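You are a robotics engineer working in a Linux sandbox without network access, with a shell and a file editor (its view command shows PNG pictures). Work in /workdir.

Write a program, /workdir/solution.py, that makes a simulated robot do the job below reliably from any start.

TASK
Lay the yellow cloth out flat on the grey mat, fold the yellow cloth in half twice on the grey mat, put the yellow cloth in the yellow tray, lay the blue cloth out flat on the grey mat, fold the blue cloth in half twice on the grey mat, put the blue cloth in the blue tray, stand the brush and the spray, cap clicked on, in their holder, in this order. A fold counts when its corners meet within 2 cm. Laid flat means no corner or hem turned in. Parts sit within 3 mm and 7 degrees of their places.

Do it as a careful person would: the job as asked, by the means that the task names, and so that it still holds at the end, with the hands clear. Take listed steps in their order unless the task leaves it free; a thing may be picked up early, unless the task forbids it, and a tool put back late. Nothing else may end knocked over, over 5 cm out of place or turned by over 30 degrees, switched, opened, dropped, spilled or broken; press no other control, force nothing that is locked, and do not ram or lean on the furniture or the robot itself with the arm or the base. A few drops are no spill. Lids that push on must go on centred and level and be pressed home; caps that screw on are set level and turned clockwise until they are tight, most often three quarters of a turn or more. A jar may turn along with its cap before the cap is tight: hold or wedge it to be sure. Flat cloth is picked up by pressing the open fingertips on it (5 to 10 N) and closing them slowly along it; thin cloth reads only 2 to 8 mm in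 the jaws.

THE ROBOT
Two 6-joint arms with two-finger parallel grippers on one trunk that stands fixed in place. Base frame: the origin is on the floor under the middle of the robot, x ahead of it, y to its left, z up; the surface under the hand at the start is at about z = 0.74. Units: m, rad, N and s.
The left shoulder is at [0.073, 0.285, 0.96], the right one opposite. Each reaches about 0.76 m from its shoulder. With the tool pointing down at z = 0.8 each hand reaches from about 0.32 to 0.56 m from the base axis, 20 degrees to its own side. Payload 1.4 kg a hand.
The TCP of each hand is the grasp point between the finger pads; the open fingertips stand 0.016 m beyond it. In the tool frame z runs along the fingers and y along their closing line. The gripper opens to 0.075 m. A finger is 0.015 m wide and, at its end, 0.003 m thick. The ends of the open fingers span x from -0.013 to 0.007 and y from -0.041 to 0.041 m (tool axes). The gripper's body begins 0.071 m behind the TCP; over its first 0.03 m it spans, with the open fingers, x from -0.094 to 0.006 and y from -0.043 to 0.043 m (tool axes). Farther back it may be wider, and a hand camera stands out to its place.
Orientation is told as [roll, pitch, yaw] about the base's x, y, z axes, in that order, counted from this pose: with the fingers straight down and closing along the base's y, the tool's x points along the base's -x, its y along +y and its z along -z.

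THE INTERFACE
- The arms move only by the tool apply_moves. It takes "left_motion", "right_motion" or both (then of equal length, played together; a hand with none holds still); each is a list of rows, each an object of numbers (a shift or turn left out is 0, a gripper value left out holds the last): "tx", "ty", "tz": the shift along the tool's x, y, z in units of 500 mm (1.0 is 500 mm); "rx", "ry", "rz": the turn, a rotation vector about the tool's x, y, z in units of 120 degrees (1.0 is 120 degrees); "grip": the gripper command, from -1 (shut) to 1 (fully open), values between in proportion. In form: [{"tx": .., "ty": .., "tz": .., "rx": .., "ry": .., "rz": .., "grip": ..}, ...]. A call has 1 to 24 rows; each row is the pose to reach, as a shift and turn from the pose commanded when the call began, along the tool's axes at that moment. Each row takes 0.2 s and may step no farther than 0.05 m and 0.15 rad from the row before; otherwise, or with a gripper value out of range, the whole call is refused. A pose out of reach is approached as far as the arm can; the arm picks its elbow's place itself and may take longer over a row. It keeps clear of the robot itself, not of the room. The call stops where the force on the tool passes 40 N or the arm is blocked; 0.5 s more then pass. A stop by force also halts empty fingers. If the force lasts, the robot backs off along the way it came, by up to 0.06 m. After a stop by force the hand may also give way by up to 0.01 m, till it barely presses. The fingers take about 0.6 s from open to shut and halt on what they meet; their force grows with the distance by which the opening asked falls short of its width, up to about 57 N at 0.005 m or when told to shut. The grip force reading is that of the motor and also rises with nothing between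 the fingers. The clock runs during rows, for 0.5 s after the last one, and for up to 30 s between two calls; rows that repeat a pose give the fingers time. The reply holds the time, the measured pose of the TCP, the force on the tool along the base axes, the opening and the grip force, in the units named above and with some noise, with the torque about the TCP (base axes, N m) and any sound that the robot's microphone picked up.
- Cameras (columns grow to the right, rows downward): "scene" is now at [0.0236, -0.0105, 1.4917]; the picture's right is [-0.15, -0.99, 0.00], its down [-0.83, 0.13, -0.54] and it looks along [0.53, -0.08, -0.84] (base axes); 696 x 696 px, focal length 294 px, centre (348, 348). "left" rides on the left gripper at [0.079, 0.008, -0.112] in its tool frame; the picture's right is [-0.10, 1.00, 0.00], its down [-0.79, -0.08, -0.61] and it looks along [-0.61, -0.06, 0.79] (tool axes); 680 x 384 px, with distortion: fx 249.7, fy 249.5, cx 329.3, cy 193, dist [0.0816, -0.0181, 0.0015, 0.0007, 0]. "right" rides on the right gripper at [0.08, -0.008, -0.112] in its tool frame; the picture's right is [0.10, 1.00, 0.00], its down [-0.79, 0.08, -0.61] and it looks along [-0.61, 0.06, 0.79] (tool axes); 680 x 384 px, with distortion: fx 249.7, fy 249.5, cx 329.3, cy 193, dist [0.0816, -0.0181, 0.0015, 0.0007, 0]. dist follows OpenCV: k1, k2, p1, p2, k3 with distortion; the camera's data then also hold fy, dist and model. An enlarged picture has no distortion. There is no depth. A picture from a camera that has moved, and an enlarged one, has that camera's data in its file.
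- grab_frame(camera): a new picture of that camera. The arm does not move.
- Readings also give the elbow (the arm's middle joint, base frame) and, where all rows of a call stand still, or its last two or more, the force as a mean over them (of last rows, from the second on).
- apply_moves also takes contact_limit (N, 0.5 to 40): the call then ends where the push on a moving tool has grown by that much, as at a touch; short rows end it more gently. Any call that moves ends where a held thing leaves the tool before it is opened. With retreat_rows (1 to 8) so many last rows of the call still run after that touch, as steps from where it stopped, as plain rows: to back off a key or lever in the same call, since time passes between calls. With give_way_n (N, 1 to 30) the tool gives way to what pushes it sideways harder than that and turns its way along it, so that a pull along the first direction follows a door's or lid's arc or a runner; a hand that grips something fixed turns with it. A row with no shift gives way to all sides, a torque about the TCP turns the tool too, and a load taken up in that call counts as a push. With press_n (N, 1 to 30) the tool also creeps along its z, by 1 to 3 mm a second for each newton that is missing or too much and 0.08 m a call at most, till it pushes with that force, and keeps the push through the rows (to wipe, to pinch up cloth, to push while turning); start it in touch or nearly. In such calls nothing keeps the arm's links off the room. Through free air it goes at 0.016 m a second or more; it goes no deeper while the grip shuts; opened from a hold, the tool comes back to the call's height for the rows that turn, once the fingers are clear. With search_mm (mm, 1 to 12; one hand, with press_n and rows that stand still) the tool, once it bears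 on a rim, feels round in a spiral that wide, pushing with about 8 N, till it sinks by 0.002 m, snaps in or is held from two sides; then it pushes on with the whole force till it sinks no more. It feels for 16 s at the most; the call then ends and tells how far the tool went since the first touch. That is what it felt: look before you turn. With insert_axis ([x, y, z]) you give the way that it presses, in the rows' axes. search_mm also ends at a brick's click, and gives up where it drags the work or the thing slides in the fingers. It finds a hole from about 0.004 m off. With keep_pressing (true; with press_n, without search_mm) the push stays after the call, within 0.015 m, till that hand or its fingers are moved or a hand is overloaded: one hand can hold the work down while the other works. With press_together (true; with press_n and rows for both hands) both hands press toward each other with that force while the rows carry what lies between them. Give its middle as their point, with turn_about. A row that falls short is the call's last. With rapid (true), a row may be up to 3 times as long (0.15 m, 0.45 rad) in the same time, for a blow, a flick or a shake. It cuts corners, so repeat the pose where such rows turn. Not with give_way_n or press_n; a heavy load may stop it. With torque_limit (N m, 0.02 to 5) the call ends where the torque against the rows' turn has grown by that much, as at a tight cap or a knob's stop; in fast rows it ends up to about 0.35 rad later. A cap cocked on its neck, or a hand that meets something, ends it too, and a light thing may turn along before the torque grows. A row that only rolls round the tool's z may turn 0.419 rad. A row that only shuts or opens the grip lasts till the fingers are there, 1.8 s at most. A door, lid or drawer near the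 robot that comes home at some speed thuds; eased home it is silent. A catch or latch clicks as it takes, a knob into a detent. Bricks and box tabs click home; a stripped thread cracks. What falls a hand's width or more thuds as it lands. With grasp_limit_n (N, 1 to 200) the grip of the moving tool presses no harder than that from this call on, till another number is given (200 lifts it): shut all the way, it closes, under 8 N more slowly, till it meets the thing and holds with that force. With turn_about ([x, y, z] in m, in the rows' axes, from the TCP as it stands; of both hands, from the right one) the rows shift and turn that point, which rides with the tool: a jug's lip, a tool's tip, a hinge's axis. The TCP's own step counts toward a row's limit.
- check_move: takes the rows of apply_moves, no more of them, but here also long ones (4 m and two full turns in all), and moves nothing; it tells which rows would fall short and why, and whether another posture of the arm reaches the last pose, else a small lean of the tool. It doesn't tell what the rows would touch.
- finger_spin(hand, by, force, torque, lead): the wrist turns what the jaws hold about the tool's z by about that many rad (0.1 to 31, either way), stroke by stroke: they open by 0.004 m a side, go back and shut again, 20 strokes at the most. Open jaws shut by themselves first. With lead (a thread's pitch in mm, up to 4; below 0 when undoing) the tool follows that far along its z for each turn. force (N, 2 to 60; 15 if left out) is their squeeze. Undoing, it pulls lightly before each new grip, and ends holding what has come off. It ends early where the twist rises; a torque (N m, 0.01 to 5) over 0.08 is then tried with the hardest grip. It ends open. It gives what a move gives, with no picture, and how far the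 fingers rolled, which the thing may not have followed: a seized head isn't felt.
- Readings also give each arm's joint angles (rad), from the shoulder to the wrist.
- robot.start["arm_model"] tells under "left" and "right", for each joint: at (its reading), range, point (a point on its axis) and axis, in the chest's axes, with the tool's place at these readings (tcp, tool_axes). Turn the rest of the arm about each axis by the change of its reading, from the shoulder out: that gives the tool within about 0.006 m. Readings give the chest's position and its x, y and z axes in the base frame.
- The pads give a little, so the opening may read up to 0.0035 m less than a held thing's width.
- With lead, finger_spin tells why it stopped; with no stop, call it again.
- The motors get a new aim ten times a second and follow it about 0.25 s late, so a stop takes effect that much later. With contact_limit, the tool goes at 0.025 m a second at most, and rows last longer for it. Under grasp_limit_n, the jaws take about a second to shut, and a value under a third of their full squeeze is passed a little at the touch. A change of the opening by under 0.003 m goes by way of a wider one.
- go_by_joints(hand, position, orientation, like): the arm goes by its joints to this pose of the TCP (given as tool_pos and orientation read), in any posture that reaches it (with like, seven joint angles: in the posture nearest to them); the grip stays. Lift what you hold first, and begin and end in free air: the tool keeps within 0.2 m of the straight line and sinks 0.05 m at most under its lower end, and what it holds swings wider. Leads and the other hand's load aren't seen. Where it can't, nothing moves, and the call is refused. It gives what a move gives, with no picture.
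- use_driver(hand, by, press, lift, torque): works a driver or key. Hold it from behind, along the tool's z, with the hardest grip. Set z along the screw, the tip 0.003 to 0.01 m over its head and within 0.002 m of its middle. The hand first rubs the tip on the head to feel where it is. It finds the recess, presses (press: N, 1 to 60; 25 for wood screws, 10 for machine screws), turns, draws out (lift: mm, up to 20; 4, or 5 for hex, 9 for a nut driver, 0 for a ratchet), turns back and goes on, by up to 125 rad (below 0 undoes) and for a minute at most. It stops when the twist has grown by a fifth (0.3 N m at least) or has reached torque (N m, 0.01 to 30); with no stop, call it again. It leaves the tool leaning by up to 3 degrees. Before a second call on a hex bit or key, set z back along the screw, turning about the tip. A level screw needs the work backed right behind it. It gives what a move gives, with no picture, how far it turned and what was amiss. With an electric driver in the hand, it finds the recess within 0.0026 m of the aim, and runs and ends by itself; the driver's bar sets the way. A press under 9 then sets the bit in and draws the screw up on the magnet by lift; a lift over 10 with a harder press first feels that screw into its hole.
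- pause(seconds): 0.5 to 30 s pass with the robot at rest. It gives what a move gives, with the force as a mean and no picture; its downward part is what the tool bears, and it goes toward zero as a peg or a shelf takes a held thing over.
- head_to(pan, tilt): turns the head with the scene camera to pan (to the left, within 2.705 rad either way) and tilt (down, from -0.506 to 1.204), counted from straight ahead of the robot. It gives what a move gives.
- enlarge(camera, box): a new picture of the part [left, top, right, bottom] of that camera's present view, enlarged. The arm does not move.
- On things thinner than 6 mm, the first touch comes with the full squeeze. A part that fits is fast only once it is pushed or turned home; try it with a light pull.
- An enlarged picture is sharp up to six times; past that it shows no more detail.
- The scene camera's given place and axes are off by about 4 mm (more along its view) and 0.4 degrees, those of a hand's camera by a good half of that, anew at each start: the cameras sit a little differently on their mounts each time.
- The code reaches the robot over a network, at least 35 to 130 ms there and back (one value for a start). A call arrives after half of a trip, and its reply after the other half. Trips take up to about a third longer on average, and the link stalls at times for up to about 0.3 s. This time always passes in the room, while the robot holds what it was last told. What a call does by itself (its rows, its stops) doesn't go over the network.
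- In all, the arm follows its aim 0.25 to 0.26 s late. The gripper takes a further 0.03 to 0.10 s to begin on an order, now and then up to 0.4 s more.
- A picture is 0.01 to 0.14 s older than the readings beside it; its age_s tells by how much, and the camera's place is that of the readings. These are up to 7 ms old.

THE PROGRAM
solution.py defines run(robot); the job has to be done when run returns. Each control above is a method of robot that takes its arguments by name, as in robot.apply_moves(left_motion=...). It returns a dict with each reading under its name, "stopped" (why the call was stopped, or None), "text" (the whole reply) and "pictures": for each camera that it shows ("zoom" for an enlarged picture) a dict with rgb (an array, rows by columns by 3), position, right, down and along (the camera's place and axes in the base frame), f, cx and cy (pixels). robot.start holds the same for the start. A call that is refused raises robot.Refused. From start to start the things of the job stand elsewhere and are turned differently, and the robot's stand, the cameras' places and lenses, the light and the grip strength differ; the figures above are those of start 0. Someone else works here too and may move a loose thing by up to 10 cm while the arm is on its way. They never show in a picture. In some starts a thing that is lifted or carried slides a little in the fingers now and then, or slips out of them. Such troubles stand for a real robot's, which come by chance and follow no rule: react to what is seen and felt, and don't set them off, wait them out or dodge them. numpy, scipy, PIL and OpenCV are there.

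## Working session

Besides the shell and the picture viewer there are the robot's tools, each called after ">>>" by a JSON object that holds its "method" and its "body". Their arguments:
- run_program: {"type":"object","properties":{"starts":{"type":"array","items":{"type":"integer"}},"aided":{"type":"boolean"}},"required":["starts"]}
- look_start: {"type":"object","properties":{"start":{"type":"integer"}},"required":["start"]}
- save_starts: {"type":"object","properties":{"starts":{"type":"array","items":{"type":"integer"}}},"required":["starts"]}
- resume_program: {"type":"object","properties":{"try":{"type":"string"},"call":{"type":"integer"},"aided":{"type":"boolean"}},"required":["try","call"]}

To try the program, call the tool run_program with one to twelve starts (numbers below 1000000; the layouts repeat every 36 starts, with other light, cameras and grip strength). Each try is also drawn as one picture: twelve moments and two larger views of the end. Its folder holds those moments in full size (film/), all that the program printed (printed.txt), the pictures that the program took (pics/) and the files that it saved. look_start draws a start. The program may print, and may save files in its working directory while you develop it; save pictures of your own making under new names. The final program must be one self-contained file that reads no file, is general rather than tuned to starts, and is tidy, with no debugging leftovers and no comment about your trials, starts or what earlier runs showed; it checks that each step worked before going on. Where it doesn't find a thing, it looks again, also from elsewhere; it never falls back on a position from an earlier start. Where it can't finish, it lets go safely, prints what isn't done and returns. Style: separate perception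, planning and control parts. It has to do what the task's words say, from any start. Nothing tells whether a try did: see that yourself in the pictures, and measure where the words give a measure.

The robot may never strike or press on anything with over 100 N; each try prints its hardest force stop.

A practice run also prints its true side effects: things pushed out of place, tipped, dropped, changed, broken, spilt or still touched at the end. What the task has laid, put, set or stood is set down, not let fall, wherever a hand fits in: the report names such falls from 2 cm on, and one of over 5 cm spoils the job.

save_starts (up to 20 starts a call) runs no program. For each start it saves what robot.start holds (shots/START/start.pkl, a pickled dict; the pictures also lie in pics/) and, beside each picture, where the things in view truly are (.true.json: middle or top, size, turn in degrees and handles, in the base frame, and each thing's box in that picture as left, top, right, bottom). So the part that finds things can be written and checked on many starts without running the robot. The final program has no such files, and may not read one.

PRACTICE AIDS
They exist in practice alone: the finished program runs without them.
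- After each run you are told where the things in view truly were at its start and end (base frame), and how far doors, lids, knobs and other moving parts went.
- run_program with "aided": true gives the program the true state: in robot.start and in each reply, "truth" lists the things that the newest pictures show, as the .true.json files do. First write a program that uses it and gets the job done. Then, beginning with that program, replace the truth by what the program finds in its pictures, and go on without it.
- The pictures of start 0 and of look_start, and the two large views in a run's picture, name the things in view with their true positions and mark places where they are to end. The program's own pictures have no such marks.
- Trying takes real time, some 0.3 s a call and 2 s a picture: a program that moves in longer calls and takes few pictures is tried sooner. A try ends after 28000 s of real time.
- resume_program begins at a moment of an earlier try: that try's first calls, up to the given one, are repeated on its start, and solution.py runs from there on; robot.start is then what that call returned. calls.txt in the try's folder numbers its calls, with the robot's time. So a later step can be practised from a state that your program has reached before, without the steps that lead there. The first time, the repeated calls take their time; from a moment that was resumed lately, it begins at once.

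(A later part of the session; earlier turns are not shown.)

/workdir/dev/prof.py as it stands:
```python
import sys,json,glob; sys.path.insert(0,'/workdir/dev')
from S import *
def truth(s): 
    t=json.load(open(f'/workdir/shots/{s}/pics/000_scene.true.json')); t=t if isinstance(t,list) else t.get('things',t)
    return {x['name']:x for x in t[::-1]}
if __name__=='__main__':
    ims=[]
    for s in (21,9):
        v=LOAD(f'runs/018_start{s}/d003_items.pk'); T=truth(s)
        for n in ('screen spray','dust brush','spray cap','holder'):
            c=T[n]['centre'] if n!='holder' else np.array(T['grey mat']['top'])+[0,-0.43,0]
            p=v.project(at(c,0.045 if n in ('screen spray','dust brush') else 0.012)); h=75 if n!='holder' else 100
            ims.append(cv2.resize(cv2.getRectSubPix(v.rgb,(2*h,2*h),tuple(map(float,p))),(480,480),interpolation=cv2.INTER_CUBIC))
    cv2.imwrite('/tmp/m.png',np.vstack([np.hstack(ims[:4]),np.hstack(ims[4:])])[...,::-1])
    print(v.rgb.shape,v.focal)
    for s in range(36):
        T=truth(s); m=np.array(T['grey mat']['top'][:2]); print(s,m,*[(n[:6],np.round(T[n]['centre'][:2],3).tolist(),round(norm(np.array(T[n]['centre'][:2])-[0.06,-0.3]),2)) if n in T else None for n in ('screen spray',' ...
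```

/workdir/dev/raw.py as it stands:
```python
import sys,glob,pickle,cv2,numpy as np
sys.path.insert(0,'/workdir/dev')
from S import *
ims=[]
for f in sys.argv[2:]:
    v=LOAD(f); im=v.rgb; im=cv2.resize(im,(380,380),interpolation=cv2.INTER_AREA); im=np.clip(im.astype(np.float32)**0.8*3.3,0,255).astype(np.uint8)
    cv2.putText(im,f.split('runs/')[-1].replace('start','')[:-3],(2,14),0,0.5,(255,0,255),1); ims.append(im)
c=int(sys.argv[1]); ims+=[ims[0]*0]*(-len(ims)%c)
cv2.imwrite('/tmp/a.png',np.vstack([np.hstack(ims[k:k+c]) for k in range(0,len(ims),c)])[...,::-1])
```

```bash
cd /workdir && cat src/40_plan.py; ls runs/049_start27/*holder.pk runs/049_start27/*items.pk | tr '\n' ' '
```

```text
# ----------------------------------------------------------------------------
# Planning: the room, and hand poses in it
# ----------------------------------------------------------------------------

JOINT_MARGINS = (0.12, 0.04)  # the usual one, and the least
ARM_GAP, ROOM_GAP = 0.02, 0.012
AIR_GAP = 0.032  # between hands that carry the cloth
MOST_LEAN, MOST_ROLL = 0.7, 0.62
PINCH_OPENING, NARROW_OPENING = 0.05, 0.042


class Room:
    """Both arms and what they must keep clear of."""

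    PLATE = np.array([0.203, 0.447, 0.008])  # the plate under the arms: front edge, half width, half thickness
    PLATE_HEIGHT, ARM_FOOT = 0.88, 0.07
    LEFT_LIMIT = 0.475  # of the work space, from the mat's middle

    def __init__(self, arms, mat):
        self.arms, self.mat = arms, mat
        self.things, self.trays = {}, {}
        self.joint_margin = JOINT_MARGINS[0]

    def plan(self, planner, *arguments):
        """What a planner finds in this room, if need be with the joints close to their ends."""
        for self.joint_margin in JOINT_MARGINS:
            plan = planner(self, *arguments)
            if plan:
                break
        self.joint_margin = JOINT_MARGINS[0]
        return plan

    def gap(self, hand, pose, opening=PINCH_OPENING, ignore=()):
        """The least room between this arm and anything but the other arm."""
        arm = self.arms[hand]
        balls = arm.balls(pose, opening)
        x, y, z, radius = balls.T
        beyond = np.maximum(np.c_[x, abs(y), abs(z - self.PLATE_HEIGHT)] - self.PLATE, 0)
        foot = np.hypot(np.hypot(x - arm.base[0], y - arm.base[1]), np.maximum(z - 1.0, 0)) - self.ARM_FOOT
        gaps = [(np.linalg.norm(beyond, axis=1) - radius).min(), (foot - radius).min(),
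                (self.mat.middle[1] + self.LEFT_LIMIT - y - radius).min(),
                (z - radius - TABLE)[len(FINGER_BALLS):].min()]
        low = balls[z - radius < TABLE + 0.12]
        return min(gaps + [clearance(low, thing) for name, thing in self.things.items() if name not in ignore and len(low)])

    def allows(self, hand, *poses, least=ROOM_GAP, **options):
        return all(self.arms[hand].margin(pose) > self.joint_margin and self.gap(hand, pose, **options) > least
                   for pose in poses)

    def arm_balls(self, hand, pose, opening=PINCH_OPENING):
        """The arm where it truly is, and where the robot takes it to be."""
        arm = self.arms[hand]
        both = np.array([arm.balls(pose, opening), arm.balls(arm.reading_for(pose), opening)])
        both[:, len(FINGER_BALLS) + len(HAND_BALLS):, 3] += 0.007
        return both

    def apart(self, poses, least=ARM_GAP):
        return len(poses) < 2 or min(map(clearance, *(self.arm_balls(hand, poses[hand]) for hand in HANDS))) > least

    def swing_is_free(self, starts, ends):
        """Whether the arms can turn their joints evenly from these poses to those."""
        joints = {hand: np.linspace(self.arms[hand].joints(starts[hand]), self.arms[hand].joints(ends[hand]), 14)
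                  for hand in ends}
        for k in range(12, 0, -1):
            poses = {hand: self.arms[hand].chain(joints[hand][k])[0] for hand in ends}
            if not self.apart(poses, 0.01) or any(self.gap(hand, pose) < 0.006 for hand, pose in poses.items()):
                return False
        return True

    def way_in(self, poses):
        """Poses to pass between the parking places and these, or None."""
        parked = {hand: parking_pose(hand) for hand in poses}
        if self.swing_is_free(parked, poses):
            return []
        for rise, aside, ahead in itertools.product((0.07, 0.14, 0.2), (0.0, 0.05), (0.0, 0.05)):
            via = {hand: self.raised(hand, pose, [ahead, SIDE[hand] * aside, rise]) for hand, pose in poses.items()}
            if all(via.values()) and self.swing_is_free(via, poses) and self.swing_is_free(parked, via):
                return [via]
        return None

    def raised(self, hand, pose, shift, **options):
        """The fingertips shifted so, with the hand tilted outward as far as the arm needs; or None."""
        outward = unit(pose.p[:2] - self.arms[hand].base[:2])
        poses = (tip_pose(pose.tip + shift, tilted(tilt * outward) @ pose.R) for tilt in np.arange(0, 0.9, 0.05))
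        return next((pose for pose in poses if self.allows(hand, pose, **options)), None)


def rim_balls(tray):
    return np.array([[*at(place, TRAY_RIM - 0.002), -0.003] for place in resampled(tray.place(SQUARE * TRAY_HALF), 0.012)])


def column_balls(place, radius, height):
    return np.array([[*at(place, z), radius] for z in np.arange(height - radius / 2, 0, -radius)])


def parking_pose(hand):
    return Pose(np.array([0.33, 0.29 if hand == "left" else -0.34, 1.14]), tool_axes(0.0, 0.75))


def tilted(tilt):
    """The turn that makes downward fingers point toward tilt, by the angle that is its length."""
    return rot(np.r_[-left_of(tilt), 0.0])


@dataclass
class Pinch:
    """Where and how a hand sets its open fingertips on the table."""
    place: np.ndarray
    yaw: float
    lean: float
    opening: float = PINCH_OPENING
    anchor: float = 0.0  # 1 or -1: the finger on that side of the tool's y stays put as the jaws close
    roll: float = 0.0  # lifts the finger on the tool's +y side

    def pose(self, height=0.0, width=None):
        """The hand's pose, so high above the table, when the jaws have closed to this width."""
        width = self.opening if width is None else width
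        place = self.place + (self.opening - width) / 2 * self.drift
        axes = rot(np.r_[self.roll * along(self.yaw), 0.0]) @ tool_axes(self.yaw, self.lean)
        return tip_pose(at(place, height + 0.005 * abs(np.sin(self.lean)) + width / 2 * abs(np.sin(self.roll))), axes)

    @property
    def drift(self):
        """The way that the hand goes as the jaws close."""
        return self.anchor * left_of(along(self.yaw))


@dataclass
class Hold:
    """Where a hand holds cloth in the air; tilt is the level direction of its fingers, times the angle."""
    point: np.ndarray
    yaw: float
    tilt: np.ndarray

    def pose(self):
        return tip_pose(self.point, tilted(self.tilt) @ tool_axes(self.yaw))


def azimuth(room, hand, place):
    return heading(place[:2] - room.arms[hand].base[:2])


def own_turn(room, hand, place, yaw):
    """The same direction, counted within half a turn of the arm's own."""
    return azimuth(room, hand, place) + wrap(yaw - azimuth(room, hand, place))


def reachable_hold(room, hand, point, yaw, tilt=(0.0, 0.0)):
    """The hold nearest to the wished one that the arm can take, or None."""
    bearing = azimuth(room, hand, point)
    yaw = float(np.clip(yaw, bearing - 1.8, bearing + 1.8))
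    for more in sorted(np.arange(-0.6, 1.3, 0.1), key=abs):
        hold = Hold(point, yaw, np.asarray(tilt) + more * along(bearing))
        if room.allows(hand, hold.pose()):
            return hold
    return None


def pair_of_holds(room, points, yaws, tilts):
    """Holds for both hands near the wished tilts, but leaning apart as far as it takes; or None."""
    line = unit(points["left"][:2] - points["right"][:2])
    spreads = [spread * line for spread in np.arange(0.0, 0.9, 0.15)] + [np.array([0.0, spread]) for spread in (0.2, 0.4, 0.6)]
    for spread, outward in sorted(itertools.product(spreads, (0.0, 0.3, 0.6)), key=lambda pair: norm(np.r_[pair])):
        holds = {}
        for hand in HANDS:
            tilt = tilts[hand] - SIDE[hand] * spread + outward * along(azimuth(room, hand, points[hand]))
            tilt = (tilt @ line) * line + np.clip(tilt @ left_of(line), -MOST_ROLL, MOST_ROLL) * left_of(line)
            holds[hand] = reachable_hold(room, hand, points[hand], yaws[hand], tilt)
        if all(holds.values()) and room.apart({hand: hold.pose() for hand, hold in holds.items()}, AIR_GAP):
            return holds
        if not all(holds.values()) and not spread.any():
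            break
    return None


def leaning_pinches(room, hand, places, yaw, **options):
    """For each lean at which the hand can set its fingertips down at all these places, those pinches; best first."""
    leans = sorted(np.arange(-0.4, MOST_LEAN + 0.01, 0.1), key=lambda lean: abs(lean - 0.12))
    rows = ([Pinch(place, own_turn(room, hand, places[0], yaw), lean, **options) for place in places] for lean in leans)
    return [row for row in rows if room.allows(hand, *(pinch.pose() for pinch in row), row[-1].pose(0.04))]


def pinch_place(cloth, target, yaw, opening=PINCH_OPENING, inset=0.002):
    """The place nearest to the target at which both fingertips stand on the cloth, or None."""
    places = Grid(target, 0.05, 0.002).points()[..., :2].reshape(-1, 2)
    feet = turned(SQUARE * [0.005, opening / 2 + 0.002], yaw)
    places = places[cloth.grid.look_up(cloth.depth, places[:, None] + feet).min(1) >= inset]
    return places[np.linalg.norm(places - target, axis=1).argmin()] if len(places) else None


def pinch_options(room, hand, cloth, target, yaws, yaw_cost, opening=PINCH_OPENING):
    """The pinches near a point of the cloth that the hand can take, each with its cost, the cheapest first."""
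    options = []
    for yaw in yaws:
        place = pinch_place(cloth, target, yaw, opening)
        for pinch, in [] if place is None else leaning_pinches(room, hand, [place], yaw, opening=opening):
            options.append((yaw_cost(pinch.yaw) + 2 * (pinch.lean - 0.1) ** 2 + 20 * norm(place - target), pinch))
    return sorted(options, key=lambda option: option[0])


def pair_of_pinches(room, options, most=40):
    """The cheapest pair among both hands' options that the arms can get to, and its cost; or None."""
    balls = {hand: [room.arm_balls(hand, pinch.pose(), pinch.opening) for _, pinch in options[hand][:most]] for hand in HANDS}
    pairs = sorted(itertools.product(*(range(len(balls[hand])) for hand in HANDS)),
                   key=lambda pair: options["left"][pair[0]][0] + options["right"][pair[1]][0])
    apart = ((left, right) for left, right in pairs
             if all(clearance(*both) > ARM_GAP for both in zip(balls["left"][left], balls["right"][right])))
    for left, right in itertools.islice(apart, 6):
        chosen = {"left": options["left"][left], "right": options["right"][right]}
        if room.way_in({hand: pinch.pose(0.04) for hand, (_, pinch) in chosen.items()}) is not None:
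            return sum(cost for cost, _ in chosen.values()), {hand: pinch for hand, (_, pinch) in chosen.items()}
    return None


runs/049_start27/d001_items.pk runs/049_start27/d006_items.pk runs/049_start27/d013_holder.pk runs/049_start27/d018_holder.pk runs/049_start27/d023_holder.pk runs/049_start27/d026_items.pk runs/049_start27/d027_items.pk runs/049_start27/d092_items.pk runs/049_start27/d101_items.pk runs/049_start27/d106_items.pk runs/049_start27/d107_items.pk runs/049_start27/d114_holder.pk runs/049_start27/d117_items.pk runs/049_start27/d118_items.pk 
```

```bash
cd /workdir && python3 dev/raw.py 4 runs/049_start27/d013_holder.pk runs/049_start27/d018_holder.pk runs/049_start27/d092_items.pk runs/049_start27/d101_items.pk runs/049_start2/d0{24,33}*items.pk $(ls runs/049_start2/*items.pk | sed -n 2p) $(ls runs/049_start13/*items.pk | sed -n 4p) 2>&1 | tail -3; ls runs/049_start2/*items.pk | tr '\n' ' '; cat dev/t_plan_items.py
```

```text
    v = View.__new__(View); d = _pk.load(open(f, 'rb'))
                                         ~~~~^^^^^^^^^
FileNotFoundError: [Errno 2] No such file or directory: 'runs/049_start2/d024*items.pk'
runs/049_start2/d001_items.pk runs/049_start2/d006_items.pk runs/049_start2/d011_items.pk runs/049_start2/d016_items.pk runs/049_start2/d021_items.pk runs/049_start2/d022_items.pk runs/049_start2/d039_items.pk runs/049_start2/d040_items.pk runs/049_start2/d050_items.pk runs/049_start2/d051_items.pk import sys; sys.path.insert(0,'/workdir/dev')
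from prof import *
import time
def yl(p): return (round(np.degrees(heading(p.R[:2,1])-np.pi/2)), round(float(np.arcsin(p.R[2,0]*-1)),1))
for s in map(int,sys.argv[1:]):
    T=truth(s); mat=Square(np.array(T['grey mat']['top'][:2]),0); room=Room({h:Arm(h) for h in HANDS},mat); holder=Square(mat.middle+[0.017,-0.4405],0)
    room.things['holder']=holder_balls(holder); room.things['blue']=rim_balls(Square(mat.middle+[0.14,-0.272],0))
    room.things['clutter']=np.array([[*at(mat.middle+[0.035+dx,-0.575+dy],0.008),0.008] for dx in np.arange(-0.05,0.051,0.01) for dy in (-0.017,0,0.017)])
    B={k:Body(k,at(T[n]['centre']),UP) for n,k in (('dust brush',BRUSH),('screen spray',SPRAY),('spray cap',CAP)) if n in T}
    if len(B)<3: print(s,'missing'); continue
    for k,b in B.items(): room.things[k.name]=b.balls()
    out=[]; t0=time.time(); misses=Counter()
    for k in (BRUSH,CAP,SPRAY):
      for _ in range(5):
        seat=cap_seat(B[SPRAY]) if k is CAP else socket_seat(holder,k)
        p=plan_transfer(room,B[k],seat); o=k
        if not p:
            free=[b for b in B.values() if b.foot[2]<TABLE+0.001]
            for b in sorted(free,key=lambda b:(misses[b.kind],norm(b.foot-B[k].foot))):
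                p=plan_setting_aside(room,b,B.values()); o=b.kind
                if p: break
            misses[k]+=1
        if not p: out.append('FAIL '+k.name); break
        out.append((o.name+('' if p.seat.is_narrow else ' ASIDE'+' blind'*bool(p.blind)),yl(p.grasp)[1]))
        B[o]=Body(o,p.seat.foot,UP); room.things[o.name]=B[o].balls()
        if p.seat.is_narrow: break
      if k is CAP: del room.things['cap']; del B[CAP]
    print(s,*out,round(time.time()-t0,1),flush=True)
```

```bash
cd /workdir; cp -r src src_bak7; wc -l src/*.py; cat src/45_clothplan.py
```

```text
    26 src/00_head.py
   264 src/10_geometry.py
   167 src/20_calib.py
   327 src/30_cloth.py
   234 src/35_items.py
   214 src/40_plan.py
   401 src/45_clothplan.py
   148 src/47_itemplan.py
   290 src/50_control.py
    49 src/60_setup.py
   195 src/70_clothhands.py
   132 src/75_itemhand.py
   288 src/80_clothjob.py
   127 src/85_itemjob.py
    37 src/90_job.py
  2899 total
# ----------------------------------------------------------------------------
# Planning: spreading, folding and stowing a cloth
# ----------------------------------------------------------------------------

HEM_INSET = 0.009  # of the outer fingertip from both hems at a corner
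DEEP_INSET = 0.024  # the same where a lower layer is to be left lying
TAUT = 0.012  # how much farther apart than the hem is long the soft arms are told to go
DRAG_HEIGHT, LIFT_HEIGHT, UNHOOK_HEIGHT, STOW_HEIGHT = 0.055, 0.27, 0.14, 0.05
UNHOOK_LENGTH = 0.16
WIPE_HEIGHT = 0.0045  # of the wiping finger at the end of its stroke
STOW_ROLL = 0.03  # lowers the finger that slides along the mat
STOW_BEND = 0.27  # of the way into the tray from its diagonal, by which the trailing cloth lags
FOLD_INSET, DOUBLE_INSET = 0.014, 0.022  # of a fold's pinch from an edge, and from two loose hems
FOLD_BIAS = 0.005  # by which the first fold's lower half is made longer, so that the second fold's pinch takes it
FOLD_ANGLES = np.radians([60, 70, 80, 120, 110, 100, 50, 90])  # at which the first fold is laid down, the best first
DOUBLE_OPENING = 0.042
RAMPS = (1.0, 0.55)  # shares of the full run-up for a shallow touchdown


@dataclass
class Carry:
    """A pinch by one or both hands, and the way they then go."""
    pinches: dict
    way: list  # poses per hand, step by step
    onward: np.ndarray  # the direction in which the cloth is laid down


@dataclass
class Hang(Carry):
    """A carry with the cloth taut between the hands; its way down is planned once the gap between them is known."""
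    yaws: dict
    end: np.ndarray  # where the middle between the hands ends
    length: float  # of the cloth below the hands
    gap: float  # between the hands
    ramp: float  # how much of the run-up for a shallow touchdown there is room for
    flipped: bool = False  # whether the cloth is laid on its other face

    def stations(self, gap):
        """The way down: the tail meets the table at a shallow angle, so that it is drawn out and not tucked under."""
        steps = [(self.length + 0.03 + 0.06 * self.ramp, self.length + 0.035),
                 (self.length + 0.02 + 0.055 * self.ramp, self.length + 0.006),
                 (self.length + 0.005 * self.ramp, self.length - 0.022), (0.075, 0.06)]
        return [(self.end - self.onward * short, height, gap, 0.0) for short, height in steps]


@dataclass
class Slide:
    """Shut fingertips that press on the cloth and shift it."""
    pinches: dict
    shifts: dict


def pair_way(room, stations, yaws, leans):
    """Both hands' poses along stations of (middle, height, gap, turn), or None."""
    way = []
    for middle, height, gap, turn in stations:
        points = {hand: at(middle + SIDE[hand] * gap / 2 * along(np.pi / 2 + turn), height) for hand in HANDS}
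        holds = pair_of_holds(room, points, {hand: yaws[hand] + turn for hand in HANDS},
                              {hand: leans[hand] * along(yaws[hand] + turn) for hand in HANDS})
        if holds is None:
            return None
        way.append({hand: hold.pose() for hand, hold in holds.items()})
    halfway = ({hand: a[hand].towards(b[hand], 0.5) for hand in HANDS} for a, b in zip(way, way[1:]))
    return way if all(map(room.apart, halfway)) else None


def rising(start, end, count=3):
    """Stations from one to the other that gain their height and their gap early."""
    return [tuple(a + (min(1.0, 1.5 * share) if k in (1, 2) else share) * (b - a) for k, (a, b) in enumerate(zip(start, end)))
            for share in np.linspace(0, 1, count + 1)]


def station_of(pinches, height):
    across = pinches["left"].place - pinches["right"].place
    return (pinches["left"].place + pinches["right"].place) / 2, height, norm(across), wrap(heading(across) - np.pi / 2)


def flat_places(mat):
    """Where a flat cloth is best laid: on the mat, or else near it."""
    y = np.clip(0.0, mat.middle[1] - 0.012, mat.middle[1] + 0.012)
    return [np.array([mat.middle[0] + x, y]) for x in (-0.005, -0.02, 0.012, -0.035, 0.03, 0.055, -0.06, 0.08)]


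def hem_pinches(room, cloth, hem, way, inset):
    """Pinches at the hem's ends, for laying it away from the robot (way 1) or toward it (-1), and their cost; or None."""
    ends, ways = (dict(zip(HANDS, pair[::-int(way)])) for pair in (hem.ends, hem.ways))
    if abs(wrap(heading(ends["left"] - ends["right"]) - np.pi / 2)) > 1.75:
        return None
    options = {}
    for hand in HANDS:
        best, inward = heading(ways[hand]), way * SIDE[hand] * -left_of(ways[hand])
        target = ends[hand] + inset * ways[hand] + (inset + PINCH_OPENING / 2) * inward
        options[hand] = pinch_options(room, hand, cloth, target, best + np.add.outer([0, np.pi], [-0.5, -0.25, 0, 0.25, 0.5]).ravel(),
                                      lambda yaw: 8 * wrap(yaw - best, np.pi) ** 2 + 1.7 * (np.cos(yaw - best) < 0))
    pair = pair_of_pinches(room, options)
    return pair and (*pair, {hand: wrap(pair[1][hand].yaw - heading(ways[hand]) - SIDE[hand] * np.pi / 2) for hand in HANDS})


def spreading(room, hand, inner, yaw, onward):
    """Ways to open the jaws on the table while the inner finger stays at this place."""
    anchor = -np.sign(left_of(along(yaw)) @ onward)
    end = inner - anchor * PINCH_OPENING / 2 * left_of(along(yaw))
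    rows = leaning_pinches(room, hand, [inner - 0.035 * onward, end], yaw, anchor=anchor)
    return [row[-1] for row in rows if abs(row[-1].yaw - yaw) < 1e-6]


def plain_way_down(room, hang, gap):
    """The way down, with this gap, to where the jaws just open; or None."""
    return pair_way(room, hang.stations(gap) + [(hang.end, 0.012, gap, 0.0)], hang.yaws, dict.fromkeys(HANDS, 0.1))


def plan_laying(room, hang, gap):
    """The way down with this gap between the hands, and the pinches (if any) that are undone at its end; or None."""
    if hang.flipped:
        way = plain_way_down(room, hang, gap)
        return way and (way, {})
    spreads = [spreading(room, hand, hang.end + [0, SIDE[hand] * gap / 2], hang.yaws[hand], hang.onward) for hand in HANDS]
    spread = next((dict(zip(HANDS, pair)) for pair in itertools.product(*spreads)
                   if room.apart({hand: pinch.pose(0, 0) for hand, pinch in zip(HANDS, pair)})), None)
    way = spread and pair_way(room, hang.stations(gap), hang.yaws, {hand: spread[hand].lean for hand in HANDS})
    return way and (way, spread)


def plan_hang(room, cloth, hem, flipped=False):
    """Lift the cloth by the ends of this hem and lay it down on the mat. Returns the cost and the plan, or None."""
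    plans, inset = [], HEM_INSET if cloth.area > 0.6 * CLOTH_SIDE ** 2 else DEEP_INSET
    length, gap = CLOTH_SIDE - inset - PINCH_OPENING, min(CLOTH_SIDE, hem.length + 0.04) - 2 * inset
    for way in (1.0, -1.0):
        pair = hem_pinches(room, cloth, hem, -way if flipped else way, inset)
        for ramp, (rank, target) in itertools.product(RAMPS, enumerate(flat_places(room.mat))) if pair else ():
            cost, pinches, yaws = pair
            onward, start = np.array([way, 0.0]), station_of(pinches, 0.04)
            hang = Hang(pinches, [], onward, yaws, target + onward * (length - CLOTH_SIDE / 2), length, gap, ramp, flipped)
            laying = plan_laying(room, hang, gap)
            hang.way = laying and pair_way(room, rising(start, hang.stations(gap + TAUT)[0]), yaws,
                                           {hand: laying[1][hand].lean if laying[1] else 0.1 for hand in HANDS})
            if hang.way:
                plans.append((cost + 0.1 * rank + 2 * (1 - ramp) + 0.3 * abs(start[3]), hang))
                break
    return min(plans, key=lambda plan: plan[0], default=None)


def plan_span(room, cloth, tips):
    """Lift a tangled cloth by two far tips, draw it taut between them and lay it down; or None."""
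    places = sorted((cloth.within(tip, 0.036) for tip in tips), key=lambda place: -place[1])
    options = {}
    for hand, place, other in zip(HANDS, places, places[::-1]):
        turns = (0.0, 0.4, -0.4, 0.8, -0.8, 1.2, -1.2, np.pi)
        options[hand] = sorted(((abs(turn) + 2 * (pinch.lean - 0.1) ** 2, pinch) for turn in turns
                                for pinch, in leaning_pinches(room, hand, [place], heading(other - place) + turn)),
                               key=lambda option: option[0])
    pair = pair_of_pinches(room, options)
    for target, way in itertools.product(flat_places(room.mat), (1.0, -1.0)) if pair else ():
        start, onward = station_of(pair[1], 0.04), np.array([way, 0.0])
        yaws = {hand: pinch.yaw - start[3] for hand, pinch in pair[1].items()}
        hang = Hang(pair[1], [], onward, yaws, target + 0.06 * onward, 0.175, start[2], 0.5)
        hang.way = plain_way_down(room, hang, hang.gap) and pair_way(room, rising(start, hang.stations(hang.gap)[0]), yaws,
                                                               dict.fromkeys(HANDS, 0.1))
        if hang.way:
            return hang
    return None


def plan_drag(room, hand, cloth, corner, end, height):
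    """Draw the cloth by a corner to this place, at first so high; or None."""
    onward, best = unit(end - corner.place), heading(corner.inward) + np.pi / 2
    turn = wrap(heading(onward) - heading(-corner.inward))
    options = pinch_options(room, hand, cloth, corner.place,
                            [best + more + half for more in (-0.6, -0.3, 0, 0.3, 0.6) for half in (0, np.pi)],
                            lambda yaw: 2 * wrap(yaw - best, np.pi) ** 2, NARROW_OPENING)
    for _, pinch in options[:8]:
        route = [(pinch.place, DRAG_HEIGHT, 0.0), (end - 0.02 * onward, DRAG_HEIGHT, turn), (end, 0.012, turn)]
        if height > DRAG_HEIGHT:
            route[1:1] = [(end - onward * (height - 0.04), height, turn), (end - onward * (height - 0.08), height - 0.06, turn)]
        holds = [reachable_hold(room, hand, at(place, z), pinch.yaw + more) for place, z, more in route]
        if all(holds) and all(room.way_in({hand: pose}) is not None for pose in (pinch.pose(0.04), holds[-1].pose())):
            return Carry({hand: pinch}, [{hand: pose} for pose in (pinch.pose(0.03), *(hold.pose() for hold in holds))], onward)
    return None


def plan_unhook(room, cloth, tray):
    """Lift the cloth straight up beside a tray that it lies on, and set it down nearer to the mat; or None."""
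    hand, rim = "left" if tray.middle[1] > room.mat.middle[1] else "right", contact(cloth, tray)
    away = unit(turned(np.sign(tray.offset(rim)) * (abs(tray.offset(rim)) > 0.9 * abs(tray.offset(rim)).max()), tray.yaw))
    onward, bearing = unit(0.5 * away + unit(room.mat.place([-0.06, 0.0]) - rim)), azimuth(room, hand, rim)
    options = pinch_options(room, hand, cloth, rim + 0.025 * away, bearing + np.arange(-1.6, 1.7, 0.4), lambda yaw: 0.2 * abs(yaw - bearing))
    for _, pinch in options[:8]:
        end = pinch.place + UNHOOK_LENGTH * onward
        route = [(pinch.place, UNHOOK_HEIGHT), (end - 0.02 * onward, UNHOOK_HEIGHT), (end, 0.02)]
        holds = [reachable_hold(room, hand, at(place, z), pinch.yaw) for place, z in route]
        if all(holds) and all(room.way_in({hand: pose}) is not None for pose in (pinch.pose(0.04), holds[-1].pose())):
            return Carry({hand: pinch}, [{hand: hold.pose()} for hold in holds], onward)
    return None


def sweeps(cloth, end, things):
    """Whether the cloth would be drawn over one of these places on its way."""
    hull = cv2.convexHull(np.vstack([cloth.outline[::5], end]).astype(np.float32))
    return any(cv2.pointPolygonTest(hull, (float(x), float(y)), True) > -0.008 for x, y in things)


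def plan_opening_drag(room, cloth, things, height, shunned):
    """The drag onto the mat that is likeliest to open the cloth, rather not by a corner at the shunned places; or None."""
    options = []
    for corner in cloth.corners:
        merit = 0.5 * corner.quality + 0.2 * (2.2 - corner.angle) - sum(norm(corner.place - place) < 0.04 for place in shunned)
        for offset in itertools.product(np.arange(-0.12, 0.13, 0.04), repeat=2):
            end = room.mat.place(offset)
            way = unit(end - corner.place)
            if norm(end - corner.place) > 0.08 and corner.angle < 2.3:
                fitness = 1.5 * abs(way[1]) if height > DRAG_HEIGHT else unit(corner.place - cloth.middle) @ way
                cost = 6 * norm(end - 0.17 * way - room.mat.middle) - fitness - merit
                options.append((cost + sweeps(cloth, end, things), corner, end))
    tried = []
    for _, corner, end in sorted(options, key=lambda option: option[0]):
        for hand in sorted(HANDS, key=lambda hand: -SIDE[hand] * (corner.place[1] + end[1] / 2)):
            base = room.arms[hand].base[:2]
            if max(norm(end - base), norm(corner.place - base) - 0.04) < 0.6 and tried.count((corner.index, hand)) < 4:
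                tried.append((corner.index, hand))
                plan = plan_drag(room, hand, cloth, corner, end, height)
                if plan:
                    return plan
    return None


def plan_slide(room, spots, shifts):
    """Both hands' fingertips on these two spots, to go on by these shifts; or None."""
    plans = []
    for order in ((0, 1), (1, 0)):
        if spots[order[0]][1] < spots[order[1]][1] - 0.06:
            continue
        options = {hand: [] for hand in HANDS}
        for (hand, k), turn in itertools.product(zip(HANDS, order), (0, -0.5, 0.5, -1.0, 1.0)):
            yaw = azimuth(room, hand, spots[k]) + turn
            place = spots[k] + 0.004 * along(yaw)
            options[hand] += [(2 * (pinch.lean - 0.15) ** 2 + 0.2 * abs(turn), pinch) for pinch, _ in
                              leaning_pinches(room, hand, [place, place + shifts[k]], yaw, opening=0.0) if pinch.lean > 0.05]
        pair = pair_of_pinches(room, {hand: sorted(found, key=lambda option: option[0]) for hand, found in options.items()})
        moves = {hand: shifts[k] for hand, k in zip(HANDS, order)}
        if pair and room.apart({hand: pinch.pose().moved(np.r_[moves[hand], 0.0]) for hand, pinch in pair[1].items()}):
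            plans.append((pair[0], Slide(pair[1], moves)))
    return min(plans, key=lambda plan: plan[0])[1] if plans else None


def spot_within(cloth, start, way):
    """The first place from start along this way that has room for a fingertip on the cloth."""
    places = start + np.outer(np.arange(-0.01, 0.09, 0.001), way)
    return places[(cloth.grid.look_up(cloth.depth, places) > 0.008).argmax()]


def plan_stretch(room, cloth, quad):
    """Pin one end of the shortest side and pull at the other, nearer to the pleat, to draw that out; or None."""
    k = int(quad.lengths.argmin())
    a, b, beyond_b, beyond_a = np.roll(quad.corners, -k, 0)
    if cloth.pleat_share(a, b) > 0.5:
        a, b, beyond_a, beyond_b = b, a, beyond_b, beyond_a
    for pulled, pinned in ((0.05, 0.05), (0.05, 0.25), (0.25, 0.25), (0.25, 0.5), (0.5, 0.5), (0.05, 0.6), (0.25, 0.9)):
        start, opposite, pin = a + pulled * (beyond_a - a), b + pulled * (beyond_b - b), b + pinned * (beyond_b - b)
        way, missing = unit(start - opposite), CLOTH_SIDE - norm(start - opposite)
        for back in (0.0, 0.06) if missing > 0.003 else ():
            spots = [spot_within(cloth, start, -way), spot_within(cloth, pin + (0.012 + back) * way, way)]
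            plan = plan_slide(room, spots, [(missing + 0.006) * way, np.zeros(2)])
            if plan:
                return plan
    return None


def plan_corner_pull(room, cloth, quad, k):
    """Pin the cloth and pull a rumpled corner out along the diagonal; or None."""
    start, way = quad.corners[k], quad.inward(k)
    pull = -(min(quad.corner_gaps[k], 0.03) + 0.006) * way
    plans = (plan_slide(room, [spot_within(cloth, start, way), start + far * turned(way, angle)], [pull, np.zeros(2)])
             for far, angle in ((0.25, 0.0), (0.18, 0.0), (0.2, 0.45), (0.2, -0.45)))
    return next(filter(None, plans), None)


def plan_corner_wipe(room, cloth, quad, k):
    """A pinch to open along the diagonal, one finger pinning the cloth and the other wiping a turned-up tip out; or None."""
    inset = max(PINCH_OPENING, 2 * quad.corner_gaps[k] + 0.02)
    options, opening = [], min(inset, 0.07)
    for hand, half, turn in itertools.product(HANDS, (1, -1), (0.0, 0.35, -0.35)):
        way = turned(quad.inward(k), turn)
        pinned = quad.corners[k] + inset * way
        rows = leaning_pinches(room, hand, [pinned, pinned - opening / 2 * way], heading(way) - half * np.pi / 2,
                               opening=opening, anchor=half, roll=-half * WIPE_HEIGHT / opening)
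        options += [(abs(wrap(pinch.yaw - azimuth(room, hand, pinned))) + 2 * abs(pinch.lean - 0.1) + 4 * abs(turn), hand, pinch)
                    for _, pinch in rows]
    plans = ({hand: pinch} for _, hand, pinch in sorted(options, key=lambda option: option[0])[:6]
             if room.way_in({hand: pinch.pose(0.04, 0.0)}) is not None)
    return next(plans, None)


def skew_of(quad, mat):
    return wrap(heading(quad.midpoints[0] - quad.midpoints[2]) - mat.yaw, np.pi / 2)


def plan_shift(room, cloth, quad):
    """Draw the spread cloth toward the mat's middle, and square with it, by the two corners that lead; or None."""
    way = flat_places(room.mat)[0] - quad.middle
    k = quad.facing(way)
    ends = [(quad.corners[j], quad.inward(j)) for j in (k, (k + 1) % 4)]
    for share, inset in itertools.product((1.0, 0.5), (0.0, 0.2)):
        shift, turn = share * unit(way) * min(norm(way), 0.09), -share * np.clip(skew_of(quad, room.mat), -0.3, 0.3)
        spots = [spot_within(cloth, corner + inset * (other - corner), inward) for (corner, inward), (other, _) in zip(ends, ends[::-1])]
        plan = plan_slide(room, spots, [quad.middle + shift + turned(spot - quad.middle, turn) - spot for spot in spots])
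        if plan:
            return plan
    return None


def fold_pinches(room, ends, doubled):
    """Pinches that close across the line between these ends, the second being the open one if doubled; or None."""
    line, opening = unit(ends[0] - ends[1]), DOUBLE_OPENING if doubled else NARROW_OPENING
    places = sorted([ends[0] - FOLD_INSET * line, ends[1] + (DOUBLE_INSET if doubled else FOLD_INSET) * line],
                    key=lambda place: -place[1])
    options = {hand: sorted(((2 * (pinch.lean - 0.15) ** 2, pinch) for pinch, in
                             leaning_pinches(room, hand, [place], heading(other - place), opening=opening)),
                            key=lambda option: option[0])
               for hand, place, other in zip(HANDS, places, places[::-1])}
    pair = pair_of_pinches(room, options)
    return pair and pair[1]


def plan_fold(room, pinches, target, onward, ramp):
    """Lift a cloth double by pinches on its middle line and lay it down with its middle at target; or None."""
    start, pleat = station_of(pinches, 0.03), pinches["left"].opening / 2
    gap, turn = start[2] + 0.003, start[3] + wrap(heading(onward) - start[3], np.pi)
    length = CLOTH_SIDE / 2 - pleat
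    end = target + onward * (length - CLOTH_SIDE / 4)
    steps = [(length + 0.11 * ramp, length + 0.02), (length + 0.015 + 0.05 * ramp, length + 0.003), (length + 0.02, length - 0.015),
             (length / 2 + 0.03, length / 2), (0.055, 0.03), (0.016, 0.026), (0.0, 0.009),
             (-0.004, 0.013), (-pleat - 0.008, 0.014)]  # the open jaws topple the pleat, clear of the upper layer
    stations = [(end - onward * short, height, gap, turn) for short, height in steps]
    yaws, leans = ({hand: value(pinch) for hand, pinch in pinches.items()}
                   for value in (lambda pinch: pinch.yaw - start[3], lambda pinch: pinch.lean))
    way = (pair_way(room, stations[:1], yaws, leans) and pair_way(room, stations[-1:], yaws, leans)
           and pair_way(room, rising((start[0], length + 0.025, gap, start[3]), stations[0], 2) + stations[1:], yaws, leans))
    return way and Carry(pinches, [{hand: pinch.pose(0.03) for hand, pinch in pinches.items()}] + way, onward)


def fold_places(mat, onward, length):
    """Places on the mat for the middle of a folded cloth, so long, whose fold leads onward; the best in reach first."""
    free = MAT_HALF - 0.012 - CLOTH_SIDE * abs(onward) / 4 - length * abs(onward[::-1]) / 2
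    places = [mat.place(free * share) for share in itertools.product((-1, -0.5, 0, 0.5, 1), repeat=2)]
    return sorted(places, key=lambda place: norm(place - [0.42, 0.0]))


def plan_first_fold(room, cloth, quad, side):
    """Fold the flat cloth and lay it turned so that both hands can take it for the second fold; or None."""
    far_left, near_left, near_right, far_right = np.roll(quad.corners, -quad.facing(np.array([0.0, 1.0])), 0)
    ends = np.array([cloth.halfway(near_left, far_left), cloth.halfway(near_right, far_right)])
    ahead = left_of(unit(ends[1] - ends[0]))
    pairs = {lower: fold_pinches(room, ends - lower * FOLD_BIAS * ahead, False) for lower in (1, -1)}
    for way, ramp, angle in itertools.product((side, -side), RAMPS, FOLD_ANGLES):
        onward, places = along(way * angle), []
        pinches = pairs[1 if onward @ ahead > 0 else -1]
        for place in fold_places(room.mat, onward, CLOTH_SIDE) if pinches else ():
            places += [place] * all(norm(place - other) > 0.017 for other in places)
        for target in places[:5]:
            plan = plan_fold(room, pinches, target, onward, ramp)
            second = target + np.outer([1, -1], onward) * CLOTH_SIDE / 4
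            if plan and all(fold_pinches(room, second + [shift, 0], True) for shift in (0.008, -0.008)):
                return plan
    return None


def plan_second_fold(room, spine, hem, tray):
    """Fold the once-folded cloth across, and lay it so that it can be drawn to the tray by its closed corner; or None."""
    pinches = fold_pinches(room, [spine, hem], True)
    side, closed = np.sign(tray.middle[1] - room.mat.middle[1]), np.sign(spine[1] - hem[1]) * np.pi / 4
    for ramp, angle in itertools.product(RAMPS, side * np.radians([45, 60, 25, 10, -10]) - closed) if pinches else ():
        outward = along(angle + closed)
        places = fold_places(room.mat, along(angle), CLOTH_SIDE / 2)
        for target in sorted(places, key=lambda place: norm(place - room.mat.place([-0.04, 0.05 * side]))):
            plan = plan_fold(room, pinches, target, along(angle), ramp)
            if plan and plan_stow(room, target + (CLOTH_SIDE / 8 ** 0.5 + 0.008) * outward, -outward, tray):
                return plan
    return None


def plan_stow(room, corner, inward, tray):
    """Gather the folded cloth's closed corner from outside, and draw it over the rim and along the tray's diagonal; or None."""
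    hand = "left" if tray.middle[1] > room.mat.middle[1] else "right"
    diagonal = max((unit(turned(c, tray.yaw)) for c in SQUARE), key=lambda way: way @ unit(tray.middle - corner - 0.1 * inward))
    onward = turned(diagonal, STOW_BEND * np.sign(wrap(heading(diagonal) - heading(tray.middle - corner))))
    held, turn = PINCH_OPENING - 0.008, wrap(heading(onward) - heading(-inward))
    end = tray.middle + diagonal * (CLOTH_SIDE / 8 ** 0.5 - held + 0.008)
    yaws = heading(inward) + np.array([1, -1]) * np.pi / 2
    for yaw in sorted(yaws, key=lambda yaw: abs(wrap(yaw - azimuth(room, hand, corner)))):
        anchor = np.sign(left_of(along(yaw)) @ inward)
        place = corner + (held - PINCH_OPENING / 2) * inward + 0.002 * along(yaw)
        for pinch, in leaning_pinches(room, hand, [place], yaw, anchor=anchor, roll=anchor * STOW_ROLL)[:3]:
            start = pinch.pose(0.03, 0.0).tip[:2]
            route = [(start - 0.015 * inward, STOW_HEIGHT, 0.0), (end - 0.17 * onward, STOW_HEIGHT, turn),
                     (end - 0.08 * onward, STOW_HEIGHT, turn), (end - 0.015 * onward, 0.034, turn), (end, TRAY_FLOOR + 0.008, turn)]
            if (start - route[1][0]) @ onward > 0:
                del route[1]
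            holds = [reachable_hold(room, hand, at(place, z), pinch.yaw + more) for place, z, more in route]
            if all(holds) and room.way_in({hand: pinch.pose(0.04)}) is not None:
                return Carry({hand: pinch}, [{hand: hold.pose()} for hold in holds], onward)
    return None
```

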